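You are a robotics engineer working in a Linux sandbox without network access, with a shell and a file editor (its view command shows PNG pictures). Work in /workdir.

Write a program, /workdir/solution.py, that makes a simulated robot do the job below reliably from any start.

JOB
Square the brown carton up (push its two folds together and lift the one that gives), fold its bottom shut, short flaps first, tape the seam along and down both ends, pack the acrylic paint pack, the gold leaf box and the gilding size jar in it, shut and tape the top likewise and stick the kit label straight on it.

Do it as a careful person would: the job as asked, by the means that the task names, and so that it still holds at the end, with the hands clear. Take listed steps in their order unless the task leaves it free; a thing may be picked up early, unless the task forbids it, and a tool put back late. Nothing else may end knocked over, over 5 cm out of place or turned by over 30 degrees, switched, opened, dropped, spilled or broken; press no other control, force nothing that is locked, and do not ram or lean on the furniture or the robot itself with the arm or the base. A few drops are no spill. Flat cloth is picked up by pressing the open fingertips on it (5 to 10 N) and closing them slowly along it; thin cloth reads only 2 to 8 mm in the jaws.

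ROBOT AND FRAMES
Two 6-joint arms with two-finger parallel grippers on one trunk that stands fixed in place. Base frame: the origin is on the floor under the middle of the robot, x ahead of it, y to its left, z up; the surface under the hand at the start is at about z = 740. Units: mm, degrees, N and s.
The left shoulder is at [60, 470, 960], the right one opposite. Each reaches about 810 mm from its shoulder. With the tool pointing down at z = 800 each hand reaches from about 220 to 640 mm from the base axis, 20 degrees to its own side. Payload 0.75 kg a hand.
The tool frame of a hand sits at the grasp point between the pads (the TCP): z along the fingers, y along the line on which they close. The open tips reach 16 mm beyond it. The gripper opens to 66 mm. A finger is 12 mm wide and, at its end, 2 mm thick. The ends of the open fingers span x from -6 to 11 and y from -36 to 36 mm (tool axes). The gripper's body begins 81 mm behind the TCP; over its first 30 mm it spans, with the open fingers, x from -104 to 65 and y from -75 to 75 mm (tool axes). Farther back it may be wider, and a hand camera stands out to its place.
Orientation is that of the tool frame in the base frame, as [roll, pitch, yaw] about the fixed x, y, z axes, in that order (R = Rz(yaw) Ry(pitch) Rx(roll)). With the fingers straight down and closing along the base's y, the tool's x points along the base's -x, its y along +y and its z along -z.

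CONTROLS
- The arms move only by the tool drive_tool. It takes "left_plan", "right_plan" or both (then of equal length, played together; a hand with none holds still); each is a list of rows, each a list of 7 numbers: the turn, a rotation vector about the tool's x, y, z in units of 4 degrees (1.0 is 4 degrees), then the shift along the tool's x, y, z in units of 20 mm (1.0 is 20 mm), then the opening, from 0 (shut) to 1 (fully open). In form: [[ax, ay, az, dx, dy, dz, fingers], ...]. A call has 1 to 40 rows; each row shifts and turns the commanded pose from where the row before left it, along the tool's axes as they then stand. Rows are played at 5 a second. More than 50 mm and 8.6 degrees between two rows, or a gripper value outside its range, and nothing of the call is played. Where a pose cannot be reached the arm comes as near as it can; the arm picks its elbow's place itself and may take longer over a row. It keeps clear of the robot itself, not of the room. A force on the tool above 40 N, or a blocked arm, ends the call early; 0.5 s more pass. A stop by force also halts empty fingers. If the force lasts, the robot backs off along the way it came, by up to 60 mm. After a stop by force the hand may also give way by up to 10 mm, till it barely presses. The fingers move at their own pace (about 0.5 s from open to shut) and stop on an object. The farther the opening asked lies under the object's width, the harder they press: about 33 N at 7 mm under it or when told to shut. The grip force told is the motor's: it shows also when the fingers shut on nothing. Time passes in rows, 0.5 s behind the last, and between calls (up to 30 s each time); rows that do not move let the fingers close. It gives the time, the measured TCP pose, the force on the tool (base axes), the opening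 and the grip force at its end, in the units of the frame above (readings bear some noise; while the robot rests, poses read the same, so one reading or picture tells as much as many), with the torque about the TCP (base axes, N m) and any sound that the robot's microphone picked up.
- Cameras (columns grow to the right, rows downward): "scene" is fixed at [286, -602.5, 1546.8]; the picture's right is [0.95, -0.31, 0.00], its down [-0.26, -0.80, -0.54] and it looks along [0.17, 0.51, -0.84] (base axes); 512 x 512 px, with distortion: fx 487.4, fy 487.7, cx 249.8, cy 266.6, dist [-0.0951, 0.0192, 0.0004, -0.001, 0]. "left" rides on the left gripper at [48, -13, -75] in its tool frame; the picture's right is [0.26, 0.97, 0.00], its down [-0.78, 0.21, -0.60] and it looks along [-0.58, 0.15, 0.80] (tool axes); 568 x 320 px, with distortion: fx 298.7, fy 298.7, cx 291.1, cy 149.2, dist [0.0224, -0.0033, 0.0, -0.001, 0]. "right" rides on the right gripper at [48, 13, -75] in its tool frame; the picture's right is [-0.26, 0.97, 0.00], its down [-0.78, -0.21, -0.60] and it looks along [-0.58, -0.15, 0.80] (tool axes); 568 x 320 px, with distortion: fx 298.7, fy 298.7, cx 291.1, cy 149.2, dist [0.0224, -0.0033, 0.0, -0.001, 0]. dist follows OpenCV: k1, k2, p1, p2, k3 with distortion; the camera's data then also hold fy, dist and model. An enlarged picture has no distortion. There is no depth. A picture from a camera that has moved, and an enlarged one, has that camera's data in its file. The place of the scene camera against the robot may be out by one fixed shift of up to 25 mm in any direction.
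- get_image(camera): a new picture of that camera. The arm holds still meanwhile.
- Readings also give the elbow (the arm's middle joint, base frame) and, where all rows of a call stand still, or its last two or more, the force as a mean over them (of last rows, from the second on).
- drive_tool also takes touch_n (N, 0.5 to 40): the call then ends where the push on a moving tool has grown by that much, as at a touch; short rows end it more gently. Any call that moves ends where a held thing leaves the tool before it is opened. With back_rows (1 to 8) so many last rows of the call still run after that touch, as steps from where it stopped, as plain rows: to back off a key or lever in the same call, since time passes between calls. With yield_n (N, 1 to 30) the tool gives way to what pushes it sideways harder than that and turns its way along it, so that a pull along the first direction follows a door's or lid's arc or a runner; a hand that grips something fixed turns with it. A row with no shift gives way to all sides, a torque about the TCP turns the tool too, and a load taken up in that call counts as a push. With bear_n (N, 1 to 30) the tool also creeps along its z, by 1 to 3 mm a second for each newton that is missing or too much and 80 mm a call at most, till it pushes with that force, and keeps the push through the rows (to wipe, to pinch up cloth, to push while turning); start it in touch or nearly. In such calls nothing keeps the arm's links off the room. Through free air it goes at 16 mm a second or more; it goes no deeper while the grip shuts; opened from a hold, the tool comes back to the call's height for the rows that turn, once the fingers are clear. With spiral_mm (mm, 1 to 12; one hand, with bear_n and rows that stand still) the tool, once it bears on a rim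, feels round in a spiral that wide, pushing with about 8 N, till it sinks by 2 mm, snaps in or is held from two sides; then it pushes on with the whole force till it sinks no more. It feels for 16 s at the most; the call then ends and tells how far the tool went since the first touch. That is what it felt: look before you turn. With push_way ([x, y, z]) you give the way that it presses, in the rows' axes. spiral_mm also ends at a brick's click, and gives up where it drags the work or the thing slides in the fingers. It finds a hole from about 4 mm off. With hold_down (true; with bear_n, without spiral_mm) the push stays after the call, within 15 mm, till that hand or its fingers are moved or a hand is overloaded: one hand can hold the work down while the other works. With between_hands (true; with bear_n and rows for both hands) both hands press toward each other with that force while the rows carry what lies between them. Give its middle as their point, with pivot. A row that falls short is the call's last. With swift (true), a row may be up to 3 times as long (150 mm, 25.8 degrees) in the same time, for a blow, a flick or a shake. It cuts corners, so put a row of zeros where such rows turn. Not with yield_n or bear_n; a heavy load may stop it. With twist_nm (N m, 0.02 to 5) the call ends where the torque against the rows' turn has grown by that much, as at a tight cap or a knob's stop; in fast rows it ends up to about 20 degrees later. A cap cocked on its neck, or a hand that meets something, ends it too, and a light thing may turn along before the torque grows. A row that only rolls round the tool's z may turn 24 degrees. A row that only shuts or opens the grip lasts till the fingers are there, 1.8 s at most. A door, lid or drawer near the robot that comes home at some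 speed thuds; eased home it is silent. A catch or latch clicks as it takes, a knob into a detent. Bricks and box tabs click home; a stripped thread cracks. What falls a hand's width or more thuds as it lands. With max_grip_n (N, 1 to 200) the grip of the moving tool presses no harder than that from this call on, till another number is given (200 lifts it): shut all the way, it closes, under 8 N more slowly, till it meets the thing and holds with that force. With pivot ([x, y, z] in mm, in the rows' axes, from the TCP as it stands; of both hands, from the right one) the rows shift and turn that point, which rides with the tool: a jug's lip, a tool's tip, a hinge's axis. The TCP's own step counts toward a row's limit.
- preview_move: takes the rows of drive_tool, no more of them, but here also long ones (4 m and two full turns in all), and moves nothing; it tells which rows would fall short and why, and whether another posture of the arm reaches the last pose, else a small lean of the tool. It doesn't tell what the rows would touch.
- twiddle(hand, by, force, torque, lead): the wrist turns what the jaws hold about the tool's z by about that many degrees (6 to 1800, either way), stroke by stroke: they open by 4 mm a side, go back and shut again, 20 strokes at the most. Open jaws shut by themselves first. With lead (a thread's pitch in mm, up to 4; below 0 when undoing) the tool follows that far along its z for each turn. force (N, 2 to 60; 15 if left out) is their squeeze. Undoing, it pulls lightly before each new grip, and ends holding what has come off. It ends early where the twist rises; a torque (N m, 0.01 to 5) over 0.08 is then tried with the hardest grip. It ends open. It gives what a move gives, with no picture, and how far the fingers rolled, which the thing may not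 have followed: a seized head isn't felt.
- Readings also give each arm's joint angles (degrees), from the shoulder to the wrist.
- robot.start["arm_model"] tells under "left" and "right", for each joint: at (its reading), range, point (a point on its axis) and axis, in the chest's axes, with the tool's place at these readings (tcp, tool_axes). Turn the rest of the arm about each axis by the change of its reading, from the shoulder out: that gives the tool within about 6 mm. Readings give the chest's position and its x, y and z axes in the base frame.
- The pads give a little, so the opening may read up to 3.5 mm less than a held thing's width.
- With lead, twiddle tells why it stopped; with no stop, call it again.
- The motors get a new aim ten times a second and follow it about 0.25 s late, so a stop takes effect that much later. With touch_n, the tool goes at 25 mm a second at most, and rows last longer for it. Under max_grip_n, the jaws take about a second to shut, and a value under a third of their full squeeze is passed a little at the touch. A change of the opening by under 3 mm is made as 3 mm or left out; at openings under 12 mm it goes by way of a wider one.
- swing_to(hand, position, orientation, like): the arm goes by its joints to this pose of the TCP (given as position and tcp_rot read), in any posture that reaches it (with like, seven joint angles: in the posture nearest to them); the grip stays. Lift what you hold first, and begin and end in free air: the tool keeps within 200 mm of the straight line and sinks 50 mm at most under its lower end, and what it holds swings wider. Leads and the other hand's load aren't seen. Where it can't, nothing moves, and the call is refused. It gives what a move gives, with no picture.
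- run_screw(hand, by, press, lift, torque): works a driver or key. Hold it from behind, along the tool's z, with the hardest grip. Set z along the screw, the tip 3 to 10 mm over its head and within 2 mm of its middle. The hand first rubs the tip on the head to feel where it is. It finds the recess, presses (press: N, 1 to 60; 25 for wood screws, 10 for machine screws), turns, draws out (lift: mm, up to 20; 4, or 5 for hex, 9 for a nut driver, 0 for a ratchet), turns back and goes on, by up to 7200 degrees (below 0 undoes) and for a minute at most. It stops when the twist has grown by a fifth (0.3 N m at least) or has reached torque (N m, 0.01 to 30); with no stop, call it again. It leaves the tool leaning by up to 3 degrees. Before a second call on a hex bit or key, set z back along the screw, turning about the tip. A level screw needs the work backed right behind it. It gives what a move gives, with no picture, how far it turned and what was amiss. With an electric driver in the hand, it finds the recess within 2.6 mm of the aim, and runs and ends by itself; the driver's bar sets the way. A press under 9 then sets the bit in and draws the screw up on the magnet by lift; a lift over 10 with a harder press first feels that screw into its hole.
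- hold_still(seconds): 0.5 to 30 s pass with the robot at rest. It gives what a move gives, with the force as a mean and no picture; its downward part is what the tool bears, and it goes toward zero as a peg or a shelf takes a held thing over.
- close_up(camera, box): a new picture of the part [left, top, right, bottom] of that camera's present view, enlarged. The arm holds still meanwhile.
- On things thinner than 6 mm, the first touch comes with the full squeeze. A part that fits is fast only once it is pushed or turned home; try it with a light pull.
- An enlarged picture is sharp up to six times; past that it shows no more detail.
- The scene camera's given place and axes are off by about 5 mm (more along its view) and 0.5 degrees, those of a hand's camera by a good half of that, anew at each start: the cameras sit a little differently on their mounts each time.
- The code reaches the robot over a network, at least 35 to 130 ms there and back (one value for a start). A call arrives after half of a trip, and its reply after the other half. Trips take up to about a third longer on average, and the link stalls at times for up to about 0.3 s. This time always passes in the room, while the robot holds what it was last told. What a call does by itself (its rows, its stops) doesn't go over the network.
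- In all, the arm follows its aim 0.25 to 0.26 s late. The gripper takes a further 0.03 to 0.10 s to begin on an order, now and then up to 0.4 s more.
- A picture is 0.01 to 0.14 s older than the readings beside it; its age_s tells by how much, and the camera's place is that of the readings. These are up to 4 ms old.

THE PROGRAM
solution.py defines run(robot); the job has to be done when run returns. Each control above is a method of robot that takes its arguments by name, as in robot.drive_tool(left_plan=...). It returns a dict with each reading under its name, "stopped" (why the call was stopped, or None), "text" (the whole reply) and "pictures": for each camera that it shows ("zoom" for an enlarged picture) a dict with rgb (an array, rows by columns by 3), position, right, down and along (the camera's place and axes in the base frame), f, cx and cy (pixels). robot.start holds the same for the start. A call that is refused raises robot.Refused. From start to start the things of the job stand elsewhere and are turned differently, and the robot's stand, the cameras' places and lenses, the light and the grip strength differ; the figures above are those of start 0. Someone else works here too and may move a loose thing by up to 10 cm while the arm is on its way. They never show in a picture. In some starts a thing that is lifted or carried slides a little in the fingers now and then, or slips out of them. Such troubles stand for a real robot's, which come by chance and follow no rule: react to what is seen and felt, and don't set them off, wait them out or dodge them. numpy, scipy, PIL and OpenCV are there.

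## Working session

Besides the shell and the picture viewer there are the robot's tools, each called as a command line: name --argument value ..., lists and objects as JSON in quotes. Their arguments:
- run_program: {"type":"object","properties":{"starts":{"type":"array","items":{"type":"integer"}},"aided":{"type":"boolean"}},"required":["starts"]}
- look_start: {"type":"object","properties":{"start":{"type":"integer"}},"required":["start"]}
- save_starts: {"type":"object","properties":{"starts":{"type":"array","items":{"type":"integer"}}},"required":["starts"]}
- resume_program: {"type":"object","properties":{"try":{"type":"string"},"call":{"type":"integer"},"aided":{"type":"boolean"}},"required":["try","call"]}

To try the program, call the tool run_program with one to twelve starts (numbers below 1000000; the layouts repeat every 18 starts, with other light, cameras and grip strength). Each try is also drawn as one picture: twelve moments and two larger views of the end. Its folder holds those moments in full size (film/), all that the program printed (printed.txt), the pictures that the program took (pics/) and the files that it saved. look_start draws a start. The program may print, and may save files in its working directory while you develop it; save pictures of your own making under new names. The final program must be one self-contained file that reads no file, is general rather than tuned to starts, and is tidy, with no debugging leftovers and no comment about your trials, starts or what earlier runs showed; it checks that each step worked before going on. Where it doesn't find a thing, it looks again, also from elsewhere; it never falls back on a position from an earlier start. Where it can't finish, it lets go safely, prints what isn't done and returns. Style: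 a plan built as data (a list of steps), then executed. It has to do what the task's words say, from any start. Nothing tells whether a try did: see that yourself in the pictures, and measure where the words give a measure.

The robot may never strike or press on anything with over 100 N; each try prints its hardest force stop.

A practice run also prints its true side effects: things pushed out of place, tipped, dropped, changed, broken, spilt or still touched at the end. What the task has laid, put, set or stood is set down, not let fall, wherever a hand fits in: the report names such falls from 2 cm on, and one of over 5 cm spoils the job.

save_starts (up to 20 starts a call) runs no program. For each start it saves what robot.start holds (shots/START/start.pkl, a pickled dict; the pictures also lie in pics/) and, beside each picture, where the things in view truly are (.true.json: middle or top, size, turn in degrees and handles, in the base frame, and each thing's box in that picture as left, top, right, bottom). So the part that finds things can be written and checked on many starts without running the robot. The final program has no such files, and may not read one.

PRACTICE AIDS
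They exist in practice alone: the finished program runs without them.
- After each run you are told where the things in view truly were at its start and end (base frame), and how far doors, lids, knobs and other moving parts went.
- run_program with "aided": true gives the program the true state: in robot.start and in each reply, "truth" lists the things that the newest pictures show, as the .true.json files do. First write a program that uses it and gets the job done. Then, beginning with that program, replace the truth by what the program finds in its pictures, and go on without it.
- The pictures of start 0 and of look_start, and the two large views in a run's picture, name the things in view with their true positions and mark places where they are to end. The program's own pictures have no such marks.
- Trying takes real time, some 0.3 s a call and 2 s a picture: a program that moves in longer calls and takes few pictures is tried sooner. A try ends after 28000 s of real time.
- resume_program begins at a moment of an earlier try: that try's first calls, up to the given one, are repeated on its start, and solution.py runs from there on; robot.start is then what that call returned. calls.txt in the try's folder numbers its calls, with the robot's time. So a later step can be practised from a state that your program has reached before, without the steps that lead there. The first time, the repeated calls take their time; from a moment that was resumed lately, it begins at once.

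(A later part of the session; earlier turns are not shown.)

```bash
cd /workdir; sed -n 1,600p src/s5_steps.py
```

```text
# ---------------------------------------------------------------------------- shared moves

class Grasp(NamedTuple):
    """How a hand holds a thing."""
    arm: Arm
    pose: np.ndarray    # of the hand, in the thing's frame
    width: float
    opening: float      # with which the hand comes to the thing
    squeeze: float
    load: Load

    @property
    def holds(self):
        return self.arm.width > self.width - 4


class Job:
    """The robot at work, with what it knows and what it holds."""

    def __init__(self, robot):
        self.rig = Rig(robot)
        self.scene = Scene()
        self.eyes = Eyes(self.rig, self.scene)
        self.left, self.right = self.rig.arms
        self.held = None        # a thing in hand, the grasp, and the pose it was taken from
        self.homes = {}         # where things that have slipped were taken from
        self.holds_flaps = False    # which spring open when they are let go
        self.retries = 0        # of the present step

    def begin(self, *tracks):
        """Bring the arms to the starts of their tracks."""
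        for track in tracks:
            self.rig.travel(track.arm, track.rows[0, :6], self.scene.room(), track.rows[0, 6])

    def play(self, name, *tracks, **options):
        self.rig.play(*(track[name] for track in tracks), **options)

    def close_in(self, *tracks):
        self.play("near", *tracks)
        self.rig.settle(*(track.arm for track in tracks))

    def approach(self, *tracks):
        self.begin(*tracks)
        self.close_in(*tracks)

    def reach(self, thing, plan, what, hands=2):
        """Plan a move, clear its way and bring the hands of its first tracks close to the thing;
        all over again if the thing then turns out to be elsewhere. One hand alone also follows a small shift."""
        if self.retries:
            self.eyes.find(thing)
        for attempt in range(6):
            move = feasible(plan(), what)
            if move.cartons and make_way(self, move):
                continue
            tracks, planned_for = move.tracks[:hands], origin(thing.pose)
            idle = self.rig.other(tracks[0].arm)
            if idle.is_free and ball_gaps(tracks[0].balls(), idle.body()).min() < (40 if hands == 2 else 150):
                self.eyes.rest(idle, origin(thing.pose))
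            self.begin(*tracks)
            if self.eyes.confirm(thing, 2, attempt):
                self.close_in(*tracks)
                if self.eyes.confirm(thing, 5, attempt):
                    first = tracks[0].shifted(origin(thing.pose) - planned_for) if hands == 1 else tracks[0]
                    return move._replace(tracks=(first, *move.tracks[1:]))
                self.rig.play(*(track["near"].reversed() for track in tracks))
            self.eyes.find(thing)
        raise Trouble(f"the {thing.name} does not stay in one place")

    def pick_up(self, thing, grasp, track):
        arm = grasp.arm
        self.play("in", track)
        require(np.linalg.norm(arm.miss) < 8, f"the hand does not get round the {thing.name}")
        self.play("shut", track, max_grip_n=grasp.squeeze)
        require(abs(arm.width - grasp.width) < 4, f"the jaws have missed the {thing.name}")
        self.held = thing, grasp, self.homes.pop(thing.name, arm.target @ invert(grasp.pose))
        arm.load, thing.pose = grasp.load, None
        self.play("lift", track)
        self.check_hold()

    def check_hold(self):
        thing, grasp, _ = self.held
        require(grasp.holds, f"the {thing.name} has slipped")

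    def set_down(self, track):
        """Set down the thing in hand; returns its pose."""
        _, grasp, _ = self.held
        self.approach(track)
        self.check_hold()
        self.play("down", track)
        pose = grasp.arm.target @ invert(grasp.pose)
        self.held, grasp.arm.load = None, Load()
        self.play("open", track)
        self.play("leave", track)
        return pose

    def put_back(self):
        thing, grasp, home = self.held
        tracks = (put_track(grasp, shift(*aside) @ home, self.scene.room())
                  for aside in itertools.product((0, -20, 20), repeat=2))
        pose = self.set_down(feasible(first_possible(tracks), f"put the {thing.name} back", AT_A_PINCH))
        thing.pose = shift(*(origin(pose) - origin(home))[:2]) @ home

    def draw_back(self, arm):
        """Ease the hand's push, open it a little if it is empty, and take it up and back."""
        grip = arm.row[6] if arm.load.weight else min(1, (arm.width + 12) / JAWS)
        ways = ((50, 0), (40, 40), (0, 50), (0, 0))
        if not arm.load.weight and arm.row[6] == 0:
            ways = ((10, 60), (0, 40)) + ways
        legs = ({"away": [Key(arm.target, grip, rows=4), Key(shift(z=up) @ arm.target @ back(out), grip)]}
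                for up, out in ways)
        tracks = (Track(arm, way, Room([]), start=arm.row) for way in legs)
        self.play("away", feasible(first_possible(tracks), "draw back", -math.inf))

    def notice_loss(self):
        """If the thing in hand is gone, expect it under the hand; returns it if that is on the table."""
        if not self.held or self.held[1].holds:
            return None
        (thing, grasp, home), carton = self.held, self.scene.carton
        thing.pose = shift(*(origin(grasp.arm.pose) - origin(home @ grasp.pose))[:2]) @ home
        self.held, self.homes[thing.name], grasp.arm.load = None, home, Load()
        if isinstance(thing, Item) and carton.stands_on_bottom and carton.is_under(origin(thing.pose)):
            return thing.settle_in(carton, thing.pose)
        return thing

    def let_go(self):
        """Put back what is in hand, free both hands, and look for what has slipped."""
        lost = None
        for arm in (self.right, self.left):
            for _ in range(3):
                lost = self.notice_loss() or lost
                with suppress(Trouble):
                    self.draw_back(arm)
                    if self.held and self.held[1].arm is arm:
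                        self.put_back()
                    break
        if self.holds_flaps:
            self.scene.carton, self.holds_flaps = self.scene.carton.sprung(), False
        if lost:
            self.eyes.find(lost)


class Move(NamedTuple):
    """Tracks for the hands, and the shapes that the carton goes through meanwhile."""
    tracks: tuple
    cartons: tuple = ()
    limit: float = AMPLE
    grasp: Grasp = None
    cramps: Callable = None     # tells of an item whether it would be hard to get at afterwards

    @property
    def spare(self):
        return min([self.limit] + [track.spare for track in self.tracks])

    def carton_balls(self):
        return np.array([as_balls(np.vstack([panel.dots(25) for panel in carton.boxes()]))
                         for carton in self.cartons])

    def heeding(self, room, leaves=False):
        """The move, rated also by how near the carton comes to the things in the room. If it leaves
        its place, a tight start does not count against it."""
        if self.spare <= 0:
            return self
        balls = self.carton_balls()
        gap = gaps(balls, room.boxes)
        gap += leaves * max(0, AMPLE - gap[0]) * np.minimum(1, np.linspace(2, 0, len(gap)))
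        return self._replace(limit=min(self.limit, leeway(gap.min() + 2),
                                       room.loose_gaps(balls[1:] if len(balls) > 1 else balls).min() - 3))

    def touches(self, item):
        balls = [track.balls() for track in self.tracks] + [self.carton_balls()] * bool(self.cartons)
        return (min(gaps(each, [item.box()]).min() for each in balls) < IN_THE_WAY
                or bool(self.cramps and self.cramps(item)))


def best_track(arm, variants, room, **how):
    return best_of(Track(arm, legs, room, **how) for legs in variants)


def feasible(option, what, least=0.0):
    require(option is not None and option.spare > least, f"no room or reach to {what}")
    return option


def pick_track(grasp, poses, room, lift=80):
    """The best way to take a thing from above, as if it had one of these poses."""
    def legs(pose):
        def key(opening, up=0, **how):
            return Key(shift(z=up) @ pose @ grasp.pose, opening, **how)

        return {"near": [key(grasp.opening, 90), key(grasp.opening, 40)], "in": [key(grasp.opening, pace=10)],
                "shut": [key(0), key(0, rows=7)], "lift": [key(0, lift, pace=15)]}

    return best_track(grasp.arm, map(legs, poses), room, may_flip=False)


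def put_track(grasp, pose, room, clear=80):
    def key(opening, up=0, **how):
        return Key(shift(z=up) @ pose @ grasp.pose, opening, **how)

    held, loose = grasp.width / JAWS, min(1, (grasp.width + 10) / JAWS)
    legs = {"near": [key(held, clear), key(held, 14)], "down": [key(held, 1, pace=4)],
            "open": [key(loose, rows=3)], "leave": [key(loose, clear + 10, pace=15)]}
    track = Track(grasp.arm, legs, room, load=grasp.load, may_flip=False)
    if track.rows is not None:
        track.rows[:track.spans["down"][-1].stop, 6] = 0
    return track


def work_room(scene):
    """The obstacles for work on the carton."""
    return Room(scene.boxes(scene.carton, *scene.items), [item.box() for item in scene.loose_items()])


def make_way(job, *moves):
    """Set aside the loose items that lie in the way of these moves; tells if there were any."""
    for count in range(2 * len(job.scene.items)):
        blocking = [item for item in job.scene.loose_items() if any(m.touches(item) for m in moves)]
        if not blocking:
            return count > 0
        set_aside(job, blocking, moves)
    raise Trouble("things remain in the way")


# ---------------------------------------------------------------------------- moving the carton

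class Hold(NamedTuple):
    """A hand on the carton: its pose (or one for each stage), opening and push in the carton's frame."""
    pose: np.ndarray
    grip: float
    push: np.ndarray
    friction: float = 0.0       # that the hand has to overcome on the way
    give: float = 0.0           # how far the carton yields before the hand holds it


def carrying(hold, way):
    """A hand that takes the carton along by pressing on it."""
    hands, pushes = way @ hold.pose, way[:, :3, :3] @ hold.push

    def key(stage, gap=0, lift=0, pressed=0, pull=NOWHERE, **how):
        return Key(shift(*(lift * Z - gap * unit(pushes[stage]))) @ hands[stage], hold.grip,
                   pressed * pushes[stage] + pull, **how)

    steps = np.diff(origin(hands), axis=0)
    pulls = hold.friction * steps / (np.linalg.norm(steps, axis=1, keepdims=True) + .1)
    return {"near": [key(0, hold.give + 30, 40), key(0, hold.give + 15)],
            "take": [key(0, pace=6), key(0, pressed=1, rows=3)],
            "move": [key(stage, pressed=1, pull=pull, pace=12) for stage, pull in enumerate(pulls, 1)]
            + [key(-1, pressed=1)],
            "leave": [key(-1, rows=3), key(-1, hold.give + 15, pace=15), key(-1, hold.give + 30, 40)]}


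def carry_move(job, carton, way, left_ways, right_ways):
    """The best of each hand's ways, if it has any, to take the carton through the poses of `way`."""
    room = work_room(job.scene)
    move = Move((), tuple(replace(carton, pose=pose) for pose in way)).heeding(room, leaves=True)
    for arm, variants in ((job.left, left_ways), (job.right, right_ways)):
        if variants and move.spare > 0:
            move = move._replace(tracks=move.tracks + (best_track(arm, variants, room),))
    return move


def carry(job, move, pinched=False):
    arms = [track.arm for track in move.tracks]
    job.play("take", *move.tracks, max_grip_n=HARDEST)
    if pinched:
        check_pinch(*arms)
    job.play("move", *move.tracks)
    job.rig.settle(*arms, within=2.5)
    job.scene.carton = move.cartons[-1].upright()
    job.play("leave", *move.tracks)


def level_ways(first, last):
    """Ways along the table from one pose to the other; the turn and the sideways shift each come
    all along, late or early."""
    shares = np.linspace(0, 1, 9)
    timings = [timing.clip(0, 1) for timing in (shares, (shares - .4) / .6, shares / .6)]
    for sideways, turned in itertools.product(timings, timings):
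        way = blend(first, last, turned)
        way[:, :3, 3] = origin(first) + np.c_[shares, sideways, shares] * (origin(last) - origin(first))
        yield way


DRAG_PRESS = 14.0
GYRATION = 105.0    # radius at which the table's friction acts on the flat carton


def pressed_flat(carton):
    """The lying carton as it is under a finger, and by how much it yields till then."""
    return Carton.lying(carton.base, FLAT), WIDTH * sin(carton.shear - FLAT)


def drag_move(job, carton, goal):
    """Both hands press the lying carton flat and take it along."""
    flat, give = pressed_flat(carton)

    def ways(side, pull, spots, way):
        for (dip, toward), (x, y) in itertools.product(((58, 70), (50, 50), (50, 90), (38, 65)), spots):
            hand = invert(flat.pose) @ flat.base @ shift(x, y, 14) @ aim(-side * toward, dip)
            yield carrying(Hold(hand, 0, -DRAG_PRESS * Y, pull, give), way)

    return best_of(carry_move(job, flat, way, ways(1, 3.5, ((-20, 50), (-90, 50), (-90, -30), (-100, 80)), way),
                              ways(-1, 6, ((-20, -190), (-90, -190)), way))
                   for way in level_ways(flat.pose, goal.pose))


def trailing(pose, spots):
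    """The poses of a flat carton that swings behind a finger which goes through the spots."""
    way = [pose]
    for here, there in zip(spots, spots[1:]):
        lever = here - origin(way[-1])
        turn = np.cross(lever, there - here)[2] / (GYRATION ** 2 + lever @ lever)
        way.append(shift(*there) @ rot_z(np.degrees(turn)) @ shift(*-here) @ way[-1])
    return way


def fetch_move(job, carton, misplacement):
    """The right hand alone presses the lying carton flat and takes it as near to its place as it can."""
    flat, give = pressed_flat(carton)
    middle = flat.base @ shift(0, -WIDTH / 2, 14)

    def option(spots):
        holds = (Hold(aim(toward, 58), 0, -DRAG_PRESS * Z, 6, give) for toward in (70, 40, 100, 10))
        way = np.array([shift(*spot) for spot in spots])
        return carry_move(job, flat, trailing(flat.pose, spots), None, (carrying(hold, way) for hold in holds))

    paths = [place(middle, (x, y, 0)) + np.linspace(NOWHERE, (ahead, aside, 0), 7)
             for x, y, ahead, aside in itertools.product((-70, 0, 70), range(-120, 121, 30),
                                                         range(-160, 81, 30), range(-60, 181, 30))]
    paths.sort(key=lambda spots: misplacement(flat.at(trailing(flat.pose, spots)[-1]).base))
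    return best_of(map(option, paths))


def tow_move(job, carton, goal):
    """Each hand sets a long flap of the open carton upright and draws it along the table; the left one
    as steeply as it can, to pass over the short flap."""
    def legs(side, style, way):
        wall = NEAR if side > 0 else FAR
        first, last = carton.flaps[0, wall], goal.flaps[0, wall]

        def key(pose, angle, grip=0, out=0, **how):
            return Key(flap_grip(pose, side, angle, *style) @ back(out), grip, **how)

        start, end = way[0], way[-1]
        bends = np.r_[np.linspace(first, last + (last - first) * .8, 8), last]
        return {"near": [key(start, first, .6, 55), key(start, first, .6, 35)],
                "take": [key(start, first, .6, pace=10), key(start, first), key(start, first, rows=5)],
                "move": [key(start, angle, rows=3) for angle in bends]
                + [key(pose, last, pace=12) for pose in way[1:]],
                "leave": [key(end, last, .5, rows=3), key(end, last, .5, 55)]}

    return best_of(carry_move(job, goal, way, *([legs(side, style, way) for style in FLAP_STYLES[::-side]]
                                                for side in (1, -1)))
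                   for way in level_ways(carton.pose, goal.pose))


def lift_move(job, carton, goal):
    """Both hands squeeze the short walls and take the carton to the goal; on its shut bottom it slides."""
    start, end = carton.pose, goal.pose
    swivel = wrap(heading(end) - heading(start))
    tip = turn_of(invert(rot_z(swivel) @ start) @ end)[0]
    shares = np.linspace(0, 1, 9)
    poses = rot_z(shares * swivel) @ start @ rot_x(shares * tip)
    poses[:, :3, 3] = origin(blend(start, end, np.minimum(2 * shares, 1)))
    poses[:, 2, 3] = TABLE + 180 if abs(tip) > 45 else start[2, 3] + 20 * (not carton.stands_on_bottom)
    ups = [pose[2, :3].round() for pose in (start, end)]
    spot = np.clip(ups[0] + ups[1], -1, 1) * (0, 24, 28)
    left = math.copysign(1, start[1, 0])
    way = np.array([start, *poses, end])
    slants = [*itertools.product((0, 16, -16), repeat=2), *[(35, 35), (-35, -35)] * int(abs(tip) < 45)]

    def ways(side):
        level = shift(*(spot + side * (LENGTH / 2 + 6) * X)) @ aim(90 + 90 * side, 0)
        for leans, roll in itertools.product(slants, (0, 180)):
            hands = level @ rot_y(np.interp(np.r_[0, shares, 1], (0, 1), leans)) @ rot_z(roll)
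            yield carrying(Hold(hands, .72, -side * 14 * X), way)

    return carry_move(job, carton, way, ways(left), ways(-left))


def relocate(job, mover, goals, work, what):
    """Bring the carton to the first of the goals that leaves room for `work`."""
    def option(goal):
        planned = work(job, goal.upright())
        if planned.spare <= 0:
            return planned, planned
        move = mover(job, job.scene.carton, goal)
        return move._replace(limit=min(move.limit, planned.spare)), planned

    move, planned = best_of(map(option, goals), lambda pair: pair[0].spare)
    make_way(job, feasible(move, what), planned)
    goal = move.cartons[-1]
    move = job.reach(job.scene.carton, lambda: mover(job, job.scene.carton, goal), what)
    carry(job, move, pinched=mover is tow_move)


def turning_places(scene):
    nearest = max(355, scene.near_edge + 55)
    return [(x, y, toward) for toward in (90, 102) for x in (nearest, nearest + 25)
            for y in (-100, -60, -140, -20, -180)]


def sealing_places(scene):
    nearest = max(370, scene.near_edge + 62)
    return [(x, y, toward) for toward in (124, 122, 126, 120, 128) for x in (nearest, nearest + 15)
            for y in (-145, -130, -160)]


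def packing_places(scene):
    nearest = max(335, scene.near_edge + 55)
    return [(x, y, toward) for x in (nearest, nearest + 20) for y in (-20, 10, -50, 40) for toward in (90, 102)]


def tip_move(job, carton, places):
    return best_of(lift_move(job, carton, carton.tipped().moved_to(*p)) for p in places)


def set_carton(job, standing, places, work):
    """Set the carton down at one of the places, standing or lying as asked. If that takes a quarter
    turn, its top goes away from the robot."""
    carton = job.scene.carton
    turned = carton if carton.stands == standing else carton.tipped()
    relocate(job, lift_move, [turned.moved_to(*p) for p in places(job.scene)], work, "turn the carton")


def standing_move(job, carton):
    return tip_move(job, carton, packing_places(job.scene)[:6])


# ---------------------------------------------------------------------------- squaring up

OVERBEND = 132.0
PRISING = ((82, 29), (88, 34), (76, 39))    # the finger's slope and its squeeze, try by try
GAPING = 15.0       # angle between the walls from which the jaws fit round the raised fold
# Angles between the walls as the carton is opened, each with its share of the squeeze.
OPENING = {"squeeze": ((FLAT, .15), (FLAT, .5), (FLAT, 1)),
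           "lift": ((5, 1), (10, 1), (18, .75), (30, .48)),
           "open": ((42, .27), (54, .15), (66, .11), (66, .11)),
           "ease": ((54, .08), (42, .04), (30, 0), (22, 0))}
STRADDLE = 30.0     # how far from the fold a fingertip presses on the top wall


def backing_legs(carton, stages, roll):
    """A fingertip on the table backs the left fold, with a push for each angle between the walls."""
    base = carton.base

    def key(angle=carton.shear, push=0, press=5, off=0, up=0, **how):
        dip = 54 - max(0, angle - 40) * .17
        return Key(base @ shift(0, LENGTH / 2 + 1 + off, 1.5 + up) @ aim(-80, dip, roll), 0,
                   -push * base[:3, 1] - press * Z, **how)

    last = list(stages.values())[-1][-1][0]
    return {"near": [key(press=0, off=20, up=60), key(press=0, off=16, up=13)],
            "down": [key(press=0, off=6, rows=4), key(off=6, rows=2)],
            "touch": [key(rows=4)],
            **{name: [key(*stage, rows=2) for stage in own] for name, own in stages.items()},
            "leave": [key(last, press=0, off=off, up=up, rows=2) for off, up in ((8, 0), (20, 40), (20, 90))]
            if last < 45 else
            [key(last, press=0), key(last, press=0, off=60, up=60), key(40, press=0, off=130, up=170)]}


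def prising_legs(carton, stages, dip, roll):
    """A fingertip feels for the table and lifts the right fold. The finger stands so steeply that its
    back meets the upper layer of card and cannot ride over it."""
    base = carton.base

    def key(angle=carton.shear, push=0, press=0, off=0, up=0, **how):
        low = np.interp(angle, (11, 30), (-2.2, 2))
        spot = shift(0, -LENGTH / 2 - 2 - off - WIDTH * cos(angle), low + WIDTH * sin(angle) + up)
        return Key(base @ spot @ aim(80, np.interp(angle, (11, 45), (dip, 54)), roll), 0,
                   push * base[:3, 1] - press * Z, **how)

    last = stages["ease"][-1][0]
    return {"near": [key(FLAT, off=20, up=60), key(FLAT, off=20, up=12)],
            "down": [key(FLAT, off=18, up=-3, rows=4), key(FLAT, press=3, off=18, up=-3, rows=2)],
            "touch": [key(off=-1, rows=8)],
            **{name: [key(*stage, rows=3) for stage in own] for name, own in stages.items()},
            "leave": [key(last, off=16, rows=3), key(last, off=30, up=40), key(last, off=30, up=90)]}


def straddling_legs(carton, rise, dip, roll):
    """The open jaws straddle the raised fold, push it upright and press it over."""
    base = carton.base

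    def key(angle, push=0, press=0, wider=0, out=0, rows=3):
        slope = np.interp(angle, (70, OVERBEND), (dip, max(dip, 64)))
        wedge = max(angle, slope)
        width = min(JAWS, (STRADDLE * sin(wedge) + CARD * (1 + cos(wedge))) / cos(wedge - slope))
        spot = shift(0, STRADDLE - LENGTH / 2 - WIDTH * cos(angle) - width / 2 * sin(slope),
                     2 * CARD + WIDTH * sin(angle) - width / 2 * cos(slope))
        return Key(base @ spot @ aim(82, slope, roll) @ back(out), min(1, (width + wider) / JAWS),
                   push * base[:3, 1] - press * Z, rows=rows)

    first = carton.shear
    return {"near": [key(first, wider=20, out=out, rows=1) for out in (70, 40)],
            "down": [key(first, wider=20), key(first, wider=20, rows=1)],
            "touch": [key(first)],
            "lift": [key(angle, push, 2) for angle, push in rise],
            "hold": [key(88, 3, 22)],
            "bend": [key(angle, 0, press) for angle, press in ((100, 20), (110, 15), (120, 9), (OVERBEND, 4))],
            "leave": [key(angle, rows=2) for angle in range(124, 85, -9)]
            + [key(88, wider=12, out=15), key(88, wider=12, out=70)]}


def shearing_move(job, carton, widest, stages, ways):
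    """The left hand backs the carton while the right one shears it in the best of the ways."""
    room = work_room(job.scene)
    cartons = tuple(Carton.lying(carton.base, angle) for angle in np.linspace(carton.shear, widest, 6))
    move = Move((), cartons).heeding(room)
    if move.spare <= 0:
        return move
    backs = (backing_legs(carton, stages, roll) for roll in (80, -100))
    return move._replace(tracks=(best_track(job.left, backs, room), best_track(job.right, ways, room)))


def opening_move(job, carton):
    dip, squeeze = PRISING[job.retries % len(PRISING)]
    stages = {name: [(max(angle, carton.shear), share * squeeze) for angle, share in own]
              for name, own in OPENING.items()}
    return shearing_move(job, carton, 66, stages, (prising_legs(carton, stages, dip, roll) for roll in (-80, 100)))


def square_move(job, carton):
    rise = [(angle, 3) for angle in np.linspace(carton.shear, 88, 7)[1:]]
    return shearing_move(job, carton, OVERBEND, {"lift": rise},
                         (straddling_legs(carton, rise, dip, roll) for dip in (54, 64) for roll in (-90, 90)))


def erecting_move(job, carton):
    """All that it still takes to open the carton, square it and stand it up, to rate the place."""
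    move = opening_move(job, carton) if carton.shear < GAPING else Move(())
    if move.spare > 0:
        squaring = square_move(job, Carton.lying(carton.base, max(carton.shear, 22)))
        move = Move(move.tracks + squaring.tracks, squaring.cartons, squaring.limit)
    if move.spare > 0:
        stood = tip_move(job, Carton.lying(carton.base, 90), sealing_places(job.scene)[:2])
        move = move._replace(limit=min(move.limit, stood.spare))
    return move


def lay_carton_ready(job):
    """Both hands slide the flat carton into place. Till both can get at it, one of them fetches it."""
    scene, nearest = job.scene, max(335, job.scene.near_edge + 75)

    def misplacement(base):
        x, y, _ = origin(base)
        return math.hypot(x - 385, y + 125, 4 * heading(base)) + 5 * max(0, nearest - x)

    for count in range(3):
        if count >= job.retries - 1 and Move(drag_move(job, scene.carton, scene.carton).tracks).spare > FAIR:
            break
        carry(job, job.reach(scene.carton, lambda: fetch_move(job, scene.carton, misplacement), "fetch the carton"))
        job.eyes.find(scene.carton)
    bases = [shift(nearest + x, y, TABLE) @ rot_z(turn) for x, y, turn in
             itertools.product((0, 20, 40, 60), range(-260, -19, 10), range(-24, 25, 12))]
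    relocate(job, drag_move, [Carton.lying(base, FLAT) for base in sorted(bases, key=misplacement)],
             erecting_move, "square the carton")


def open_carton(job):
    """Push the two folds together and lift the right one, which gives."""
    carton, rig = job.scene.carton, job.rig

    def span():
        return np.linalg.norm(origin(job.left.pose) - origin(job.right.pose))

    if carton.shear >= GAPING:
        return
    left, right = job.reach(carton, lambda: opening_move(job, carton), "open the carton").tracks
    job.play("down", left, right)
    right = right.shifted(-job.right.miss * Z)
    job.play("touch", left, right)
    across = carton.base[:3, 1]
    left, right = (track.shifted(-(track.arm.miss @ across) * across) for track in (left, right))
    job.play("squeeze", left, right)
    require(all(arm.miss @ unit(arm.push) > -10 for arm in rig.arms), "a finger has slipped off its fold")
    flat = span()
    job.play("lift", left, right)
    if span() > flat - 6:
        for name in ("lift", "squeeze"):
            rig.play(left[name].reversed(), right[name].reversed())
        raise Trouble("the fold does not give")
    job.play("open", left, right)
    job.scene.carton = Carton.lying(carton.base, 25)
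    rig.wait(2)
    job.play("ease", left, right)
    job.play("leave", left, right)


def square_carton(job):
    """The walls spring back, so they are bent well past square."""
    carton = job.scene.carton
    left, right = job.reach(carton, lambda: square_move(job, carton), "square the carton").tracks
    for name in ("down", "touch", "lift"):
        job.play(name, left, right)
    job.scene.carton = Carton.lying(carton.base, 90)
    job.play("hold", right)
    job.play("leave", left)
    job.play("bend", right)
    job.rig.wait(8)
```

```bash
cd /workdir; cat src/s3_world.py
```

```text
# ---------------------------------------------------------------------------- the things

TABLE = 740.0
LENGTH, WIDTH, CARD, FLAP = 210.0, 150.0, 3.5, 76.0
LONG_HINGE, SHORT_HINGE = 50.5, 47.0            # from the carton's middle
LONG_FLAP, SHORT_FLAP = 204.0, 142.0
FAR, LEFT, NEAR, RIGHT = range(4)               # the walls of a carton that stands
FLAT, AJAR = 2.0, 7.0                           # angles between the walls of the carton
SPRUNG = 45.0                                   # to which a folded long flap springs back

ROBOT_BOXES = [box_between((-260, -640, 700), (195, 640, 835))] + [
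    box_between((-20, y - 80, 835), (140, y + 80, 990)) for y in (-470, 470)]
# Till the table has been looked over: anything low in front, anything tall at the back.
UNSEEN = [box_between((200, -800, 0), (900, 600, 860)), box_between((620, -800, 0), (900, 600, 1100))]

# The label sticks out of the feeder toward its -x.
LABEL_LENGTH, LABEL_WIDTH, LABEL_EDGE, FEEDER_HEIGHT = 114.0, 76.0, -83.0, 75.0
LABEL = Box(shift(), vec(LABEL_LENGTH / 2, LABEL_WIDTH / 2, .2), "white")
FEEDER = [LABEL.moved(shift(LABEL_EDGE + LABEL_LENGTH / 2, 0, FEEDER_HEIGHT)),
          box_between((-59, -60, 0), (59, 60, FEEDER_HEIGHT - .5))]

LEAFLET = [box_between((0, -210, 0), (2, 210, 297), "white").moved(rot_y(27.5)),
           box_between((10, -210, 0), (193, 210, 5))]

# The tape gun's frame: x from the handle to the roller, z along the roll's axle.
GUN_HEIGHT, GUN_WEIGHT = 29.0, 4.0
ROLL, ROLLER, BLADE = vec(36.5, 10, 0), vec(141, -50, 1), vec(129.5, -23.5, 1)
ROLLER_RADIUS = 12.5
GUN = [drum(ROLL, 36, 52, "red"), drum(ROLL, 52, 49, "orange"),
       box_between((-151, -27.5, -16), (-25, -8, 16), "red"), box_between((80, -63, -29), (154, -15, 29))]
GUN_BALLS = np.array(
    [(*(ROLL + 28 * vec(cos(a), sin(a), 0)), 31) for a in range(0, 360, 45)]
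    + [(x, -18, 0, 20) for x in range(-138, -20, 28)]
    + [(x, y, z, 14) for x, y in ((141, -50), (122, -32), (100, -35)) for z in (-15, 15)], float)


@dataclass
class Thing:
    """A rigid thing. It has no pose till it is found, nor while it is held or packed."""
    name: str
    shape: list
    grain: float = 9.0          # steps in which to search for it
    turns: float = 180.0        # how far from its usual heading it can look different
    height: float = 0.0         # of its frame over the table
    pose: np.ndarray = None
    close_fit = False           # whether the jaws only just go round it

    @property
    def spread(self):
        return vec(15, 15, 10 if self.turns else 0)

    def boxes(self):
        return [] if self.pose is None else [box.moved(self.pose) for box in self.shape]

    def at(self, pose):
        return replace(self, pose=pose)

    def varied(self, values):
        return self.at(shift(*values[:2]) @ self.pose @ rot_z(values[2]))

    def rivals(self):
        """Other shapes that the thing may have where it is."""
        return []

    def postures(self):
        """The ways in which it may rest on the table."""
        return [self if self.pose is not None else self.at(shift(z=TABLE + self.height))]


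@dataclass
class Item(Thing):
    """A thing to pack; its frame is at the middle of its foot, x along its length."""
    across: float = 0.0         # how far from the carton's seam it goes, toward the near wall
    slot: np.ndarray = None     # its pose in the carton, once it is packed
    close_fit = True

    @classmethod
    def sized(cls, name, size, colour, across, is_round=False):
        box = Box(shift(z=size[2] / 2), vec(*size) / 2, colour, is_round)
        return cls(name, [box], turns=0 if is_round else 90, across=across)

    @property
    def size(self):
        return 2 * self.shape[0].half

    @property
    def slots(self):
        """Its poses in the left and the right half of the carton."""
        return [shift(along, self.across, CARD / 2 - SHORT_HINGE) @ rot_z(90) for along in (41, -41)]

    def postures(self):
        """Once it has been seen, one with flat sides may also have tipped over a long edge."""
        box = self.shape[0]
        if self.pose is None or box.is_round:
            return super().postures()
        half = box.half[[0, 2, 1]]
        return [self, replace(self, shape=[Box(shift(z=half[2]), half, box.colour)])]

    def settle_in(self, carton, pose):
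        """Count the item as packed, in the slot that is nearest to that pose."""
        spot = origin(invert(carton.pose) @ pose)
        self.pose, self.slot = None, min(self.slots, key=lambda slot: np.linalg.norm(origin(slot) - spot))

    def box(self, pose=None):
        return self.shape[0].moved(self.pose if pose is None else pose)


@dataclass
class Carton:
    """The pose is at the carton's middle, x along the long walls and z along the folds.

    flaps[0] are the flaps at the +z end and flaps[1] the others, each angle counted inward from
    its wall's plane. Of a carton that stands, z points up and x to the left; of one that lies,
    y points up.
    """
    pose: np.ndarray
    shear: float = 90.0
    flaps: np.ndarray = field(default_factory=lambda: np.zeros((2, 4)))
    name, grain, turns, close_fit = "carton", 14.0, 45.0, False

    @classmethod
    def lying(cls, base, shear):
        """On a long wall whose middle is at `base` on the table, +z toward the base's -x."""
        across = vec(cos(shear), sin(shear), 0) * WIDTH / 2
        return cls(base @ shift(z=CARD) @ rot_z(-90) @ rot_x(90) @ shift(*across), shear)

    @property
    def base(self):
        return self.pose @ invert(Carton.lying(np.eye(4), self.shear).pose)

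    @property
    def stands(self):
        return abs(self.pose[2, 2]) > .7

    @property
    def stands_on_bottom(self):
        return self.stands and self.flaps[1].min() > 60

    def is_under(self, point):
        return (np.abs(place(invert(self.pose), point)[:2]) < (LENGTH / 2, WIDTH / 2)).all()

    @property
    def spread(self):
        """How far a look may correct the place, the heading, the shear and each flap."""
        if self.shear < AJAR:
            return np.r_[15, 15, 8, np.zeros(9)]
        loose = (self.flaps < 60) * (vec(12, 1.5) if self.stands else vec(4, 4))[:, None]
        return np.r_[15, 15, 8, 4, loose.ravel()]

    def at(self, pose):
        return replace(self, pose=pose)

    def varied(self, values):
        shear = self.shear + values[3]
        if self.stands:
            pose = shift(*values[:2]) @ self.pose @ rot_z(values[2])
        else:
            pose = Carton.lying(shift(*values[:2]) @ self.base @ rot_z(values[2]), shear).pose
        return Carton(pose, shear, self.flaps + values[4:].reshape(2, 4))

    def rivals(self):
        if not self.stands:
            return [Carton.lying(self.base, shear) for shear in (FLAT, *range(12, 125, 13))
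                    if abs(shear - self.shear) > 6 and self.flaps.max() < 45]
        free = [[NEAR], [FAR], [NEAR, FAR]] + [[LEFT], [RIGHT]] * bool(self.flaps[0, [NEAR, FAR]].max() < 30)
        return [self.with_flaps(walls, angle) for walls in free for angle in (-30, 5, SPRUNG, 90)
                if np.abs(angle - self.flaps[0, walls]).min() > 20]

    def postures(self):
        """As it is believed to be, sheared otherwise, or as it was before its last quarter turn."""
        unturned = self.tipped(-90).moved_to(*origin(self.pose)[:2], heading(self.pose)).upright()
        return [self] + ([] if self.stands else self.rivals()[:8:2]) + [unturned] * bool(self.shear > 60)

    def moved_to(self, x, y, toward):
        """The carton on the table at that place, its left end pointing toward that azimuth."""
        height = WIDTH / 2 + CARD
        if self.stands:
            height = LONG_HINGE + (CARD / 2 if self.upright().flaps[1].min() > 45 else FLAP)
        turned = rot_z(wrap(toward - heading(self.pose), 180))[:3, :3] @ self.pose[:3, :3]
        pose = shift(x, y, TABLE + height)
        pose[:3, :3] = turned
        return self.at(pose)

    def tipped(self, angle=90):
        """Turned so that what is uppermost goes away from the robot."""
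        return self.at(self.pose @ rot_x(angle * np.sign(self.pose[1, 0])))

    def with_flaps(self, walls, angle):
        flaps = self.flaps.copy()
        flaps[0, list(walls)] = angle
        return replace(self, flaps=flaps)

    def sprung(self):
        return self.with_flaps((NEAR, FAR), np.minimum(self.flaps[0, [NEAR, FAR]], SPRUNG))

    def upright(self):
        """The same carton; if it stands, described with z upward and x to the left."""
        carton = self
        if not carton.stands:
            return carton
        if carton.pose[2, 2] < 0:
            carton = Carton(carton.pose @ rot_x(180), 180 - carton.shear,
                            carton.flaps[::-1, [NEAR, LEFT, FAR, RIGHT]])
        if abs(wrap(heading(carton.pose) - 105)) > 90:
            carton = Carton(carton.pose @ rot_z(180), carton.shear, np.roll(carton.flaps, 2, 1))
        return carton

    def boxes(self):
        """For each wall: the wall, its flap at +z and its flap at -z."""
        along, across = X * LENGTH / 2, vec(cos(self.shear), sin(self.shear), 0) * WIDTH / 2
        sides = ((-across, 0), (along, self.shear), (across, 180), (-along, self.shear + 180))
        panels = []
        for wall, (middle, direction) in enumerate(sides):
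            width, hinge, flap = ((WIDTH, SHORT_HINGE, SHORT_FLAP) if wall % 2
                                  else (LENGTH, LONG_HINGE, LONG_FLAP))
            plane = self.pose @ shift(*middle) @ rot_z(direction) @ shift(y=-CARD / 2)
            panels.append(Box(plane, vec(width / 2, CARD / 2, hinge), "card"))
            for end, angle in zip((1, -1), self.flaps[:, wall]):
                pose = plane @ shift(z=end * hinge) @ rot_x(-end * angle) @ shift(z=end * FLAP / 2)
                panels.append(Box(pose, vec(flap, CARD, FLAP) / 2, "card"))
        return panels


class Room:
    """What the arms must keep off. Outside of routes, fingers and loads may reach the table.

    Loose boxes can be moved out of the way, so coming near them only leaves less to spare.
    """

    def __init__(self, boxes, loose=()):
        self.boxes, self.loose = ROBOT_BOXES + boxes, loose

    def loose_gaps(self, balls):
        return np.maximum(gaps(balls, self.loose), IN_THE_WAY) - 5

    def gaps(self, balls, strict=False):
        low = balls[..., FIRST_FOREARM_BALL:None if strict else FIRST_FINGER_BALL, :]
        balls = balls[..., FIRST_FOREARM_BALL:, :]
        return np.min([gaps(balls, self.boxes), self.loose_gaps(balls),
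                       (low[..., 2] - low[..., 3]).min(-1) - TABLE], 0)


class Scene:
    """Where the things are believed to be."""

    def __init__(self):
        self.carton = None
        self.items = [Item.sized("acrylic paint pack", (110, 52, 28), "green", 0),
                      Item.sized("gold leaf box", (85, 50, 32), "glossy", 28),
                      Item.sized("gilding size jar", (48, 48, 41), "pale", -45, is_round=True)]
        self.gun = Thing("tape gun", GUN, turns=80, height=GUN_HEIGHT)
        self.feeder = Thing("label feeder", FEEDER, turns=60)
        self.leaflet = Thing("leaflet", LEAFLET, grain=20, turns=20)
        self.unseen = UNSEEN
        self.near_edge, self.left_edge = 200.0, 500.0       # of the table

    @property
    def table(self):
        """As much of its top as is surely there."""
        return box_between((self.near_edge, self.left_edge - 1300, TABLE - 20),
                           (self.near_edge + 700, self.left_edge - 10, TABLE), "table")

    def things(self):
        return [thing for thing in (self.carton, self.gun, self.feeder, self.leaflet, *self.items)
                if thing is not None and thing.pose is not None]

    def loose_items(self):
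        return [item for item in self.items if item.pose is not None]

    def packed_boxes(self, carton):
        return [item.box(carton.pose @ item.slot) for item in self.items if item.slot is not None]

    def boxes(self, *but):
        left_out = [thing.name for thing in but]
        return [box for thing in self.things() if thing.name not in left_out for box in thing.boxes()]

    def room(self, *but):
        return Room(self.unseen + self.boxes(*but))
```

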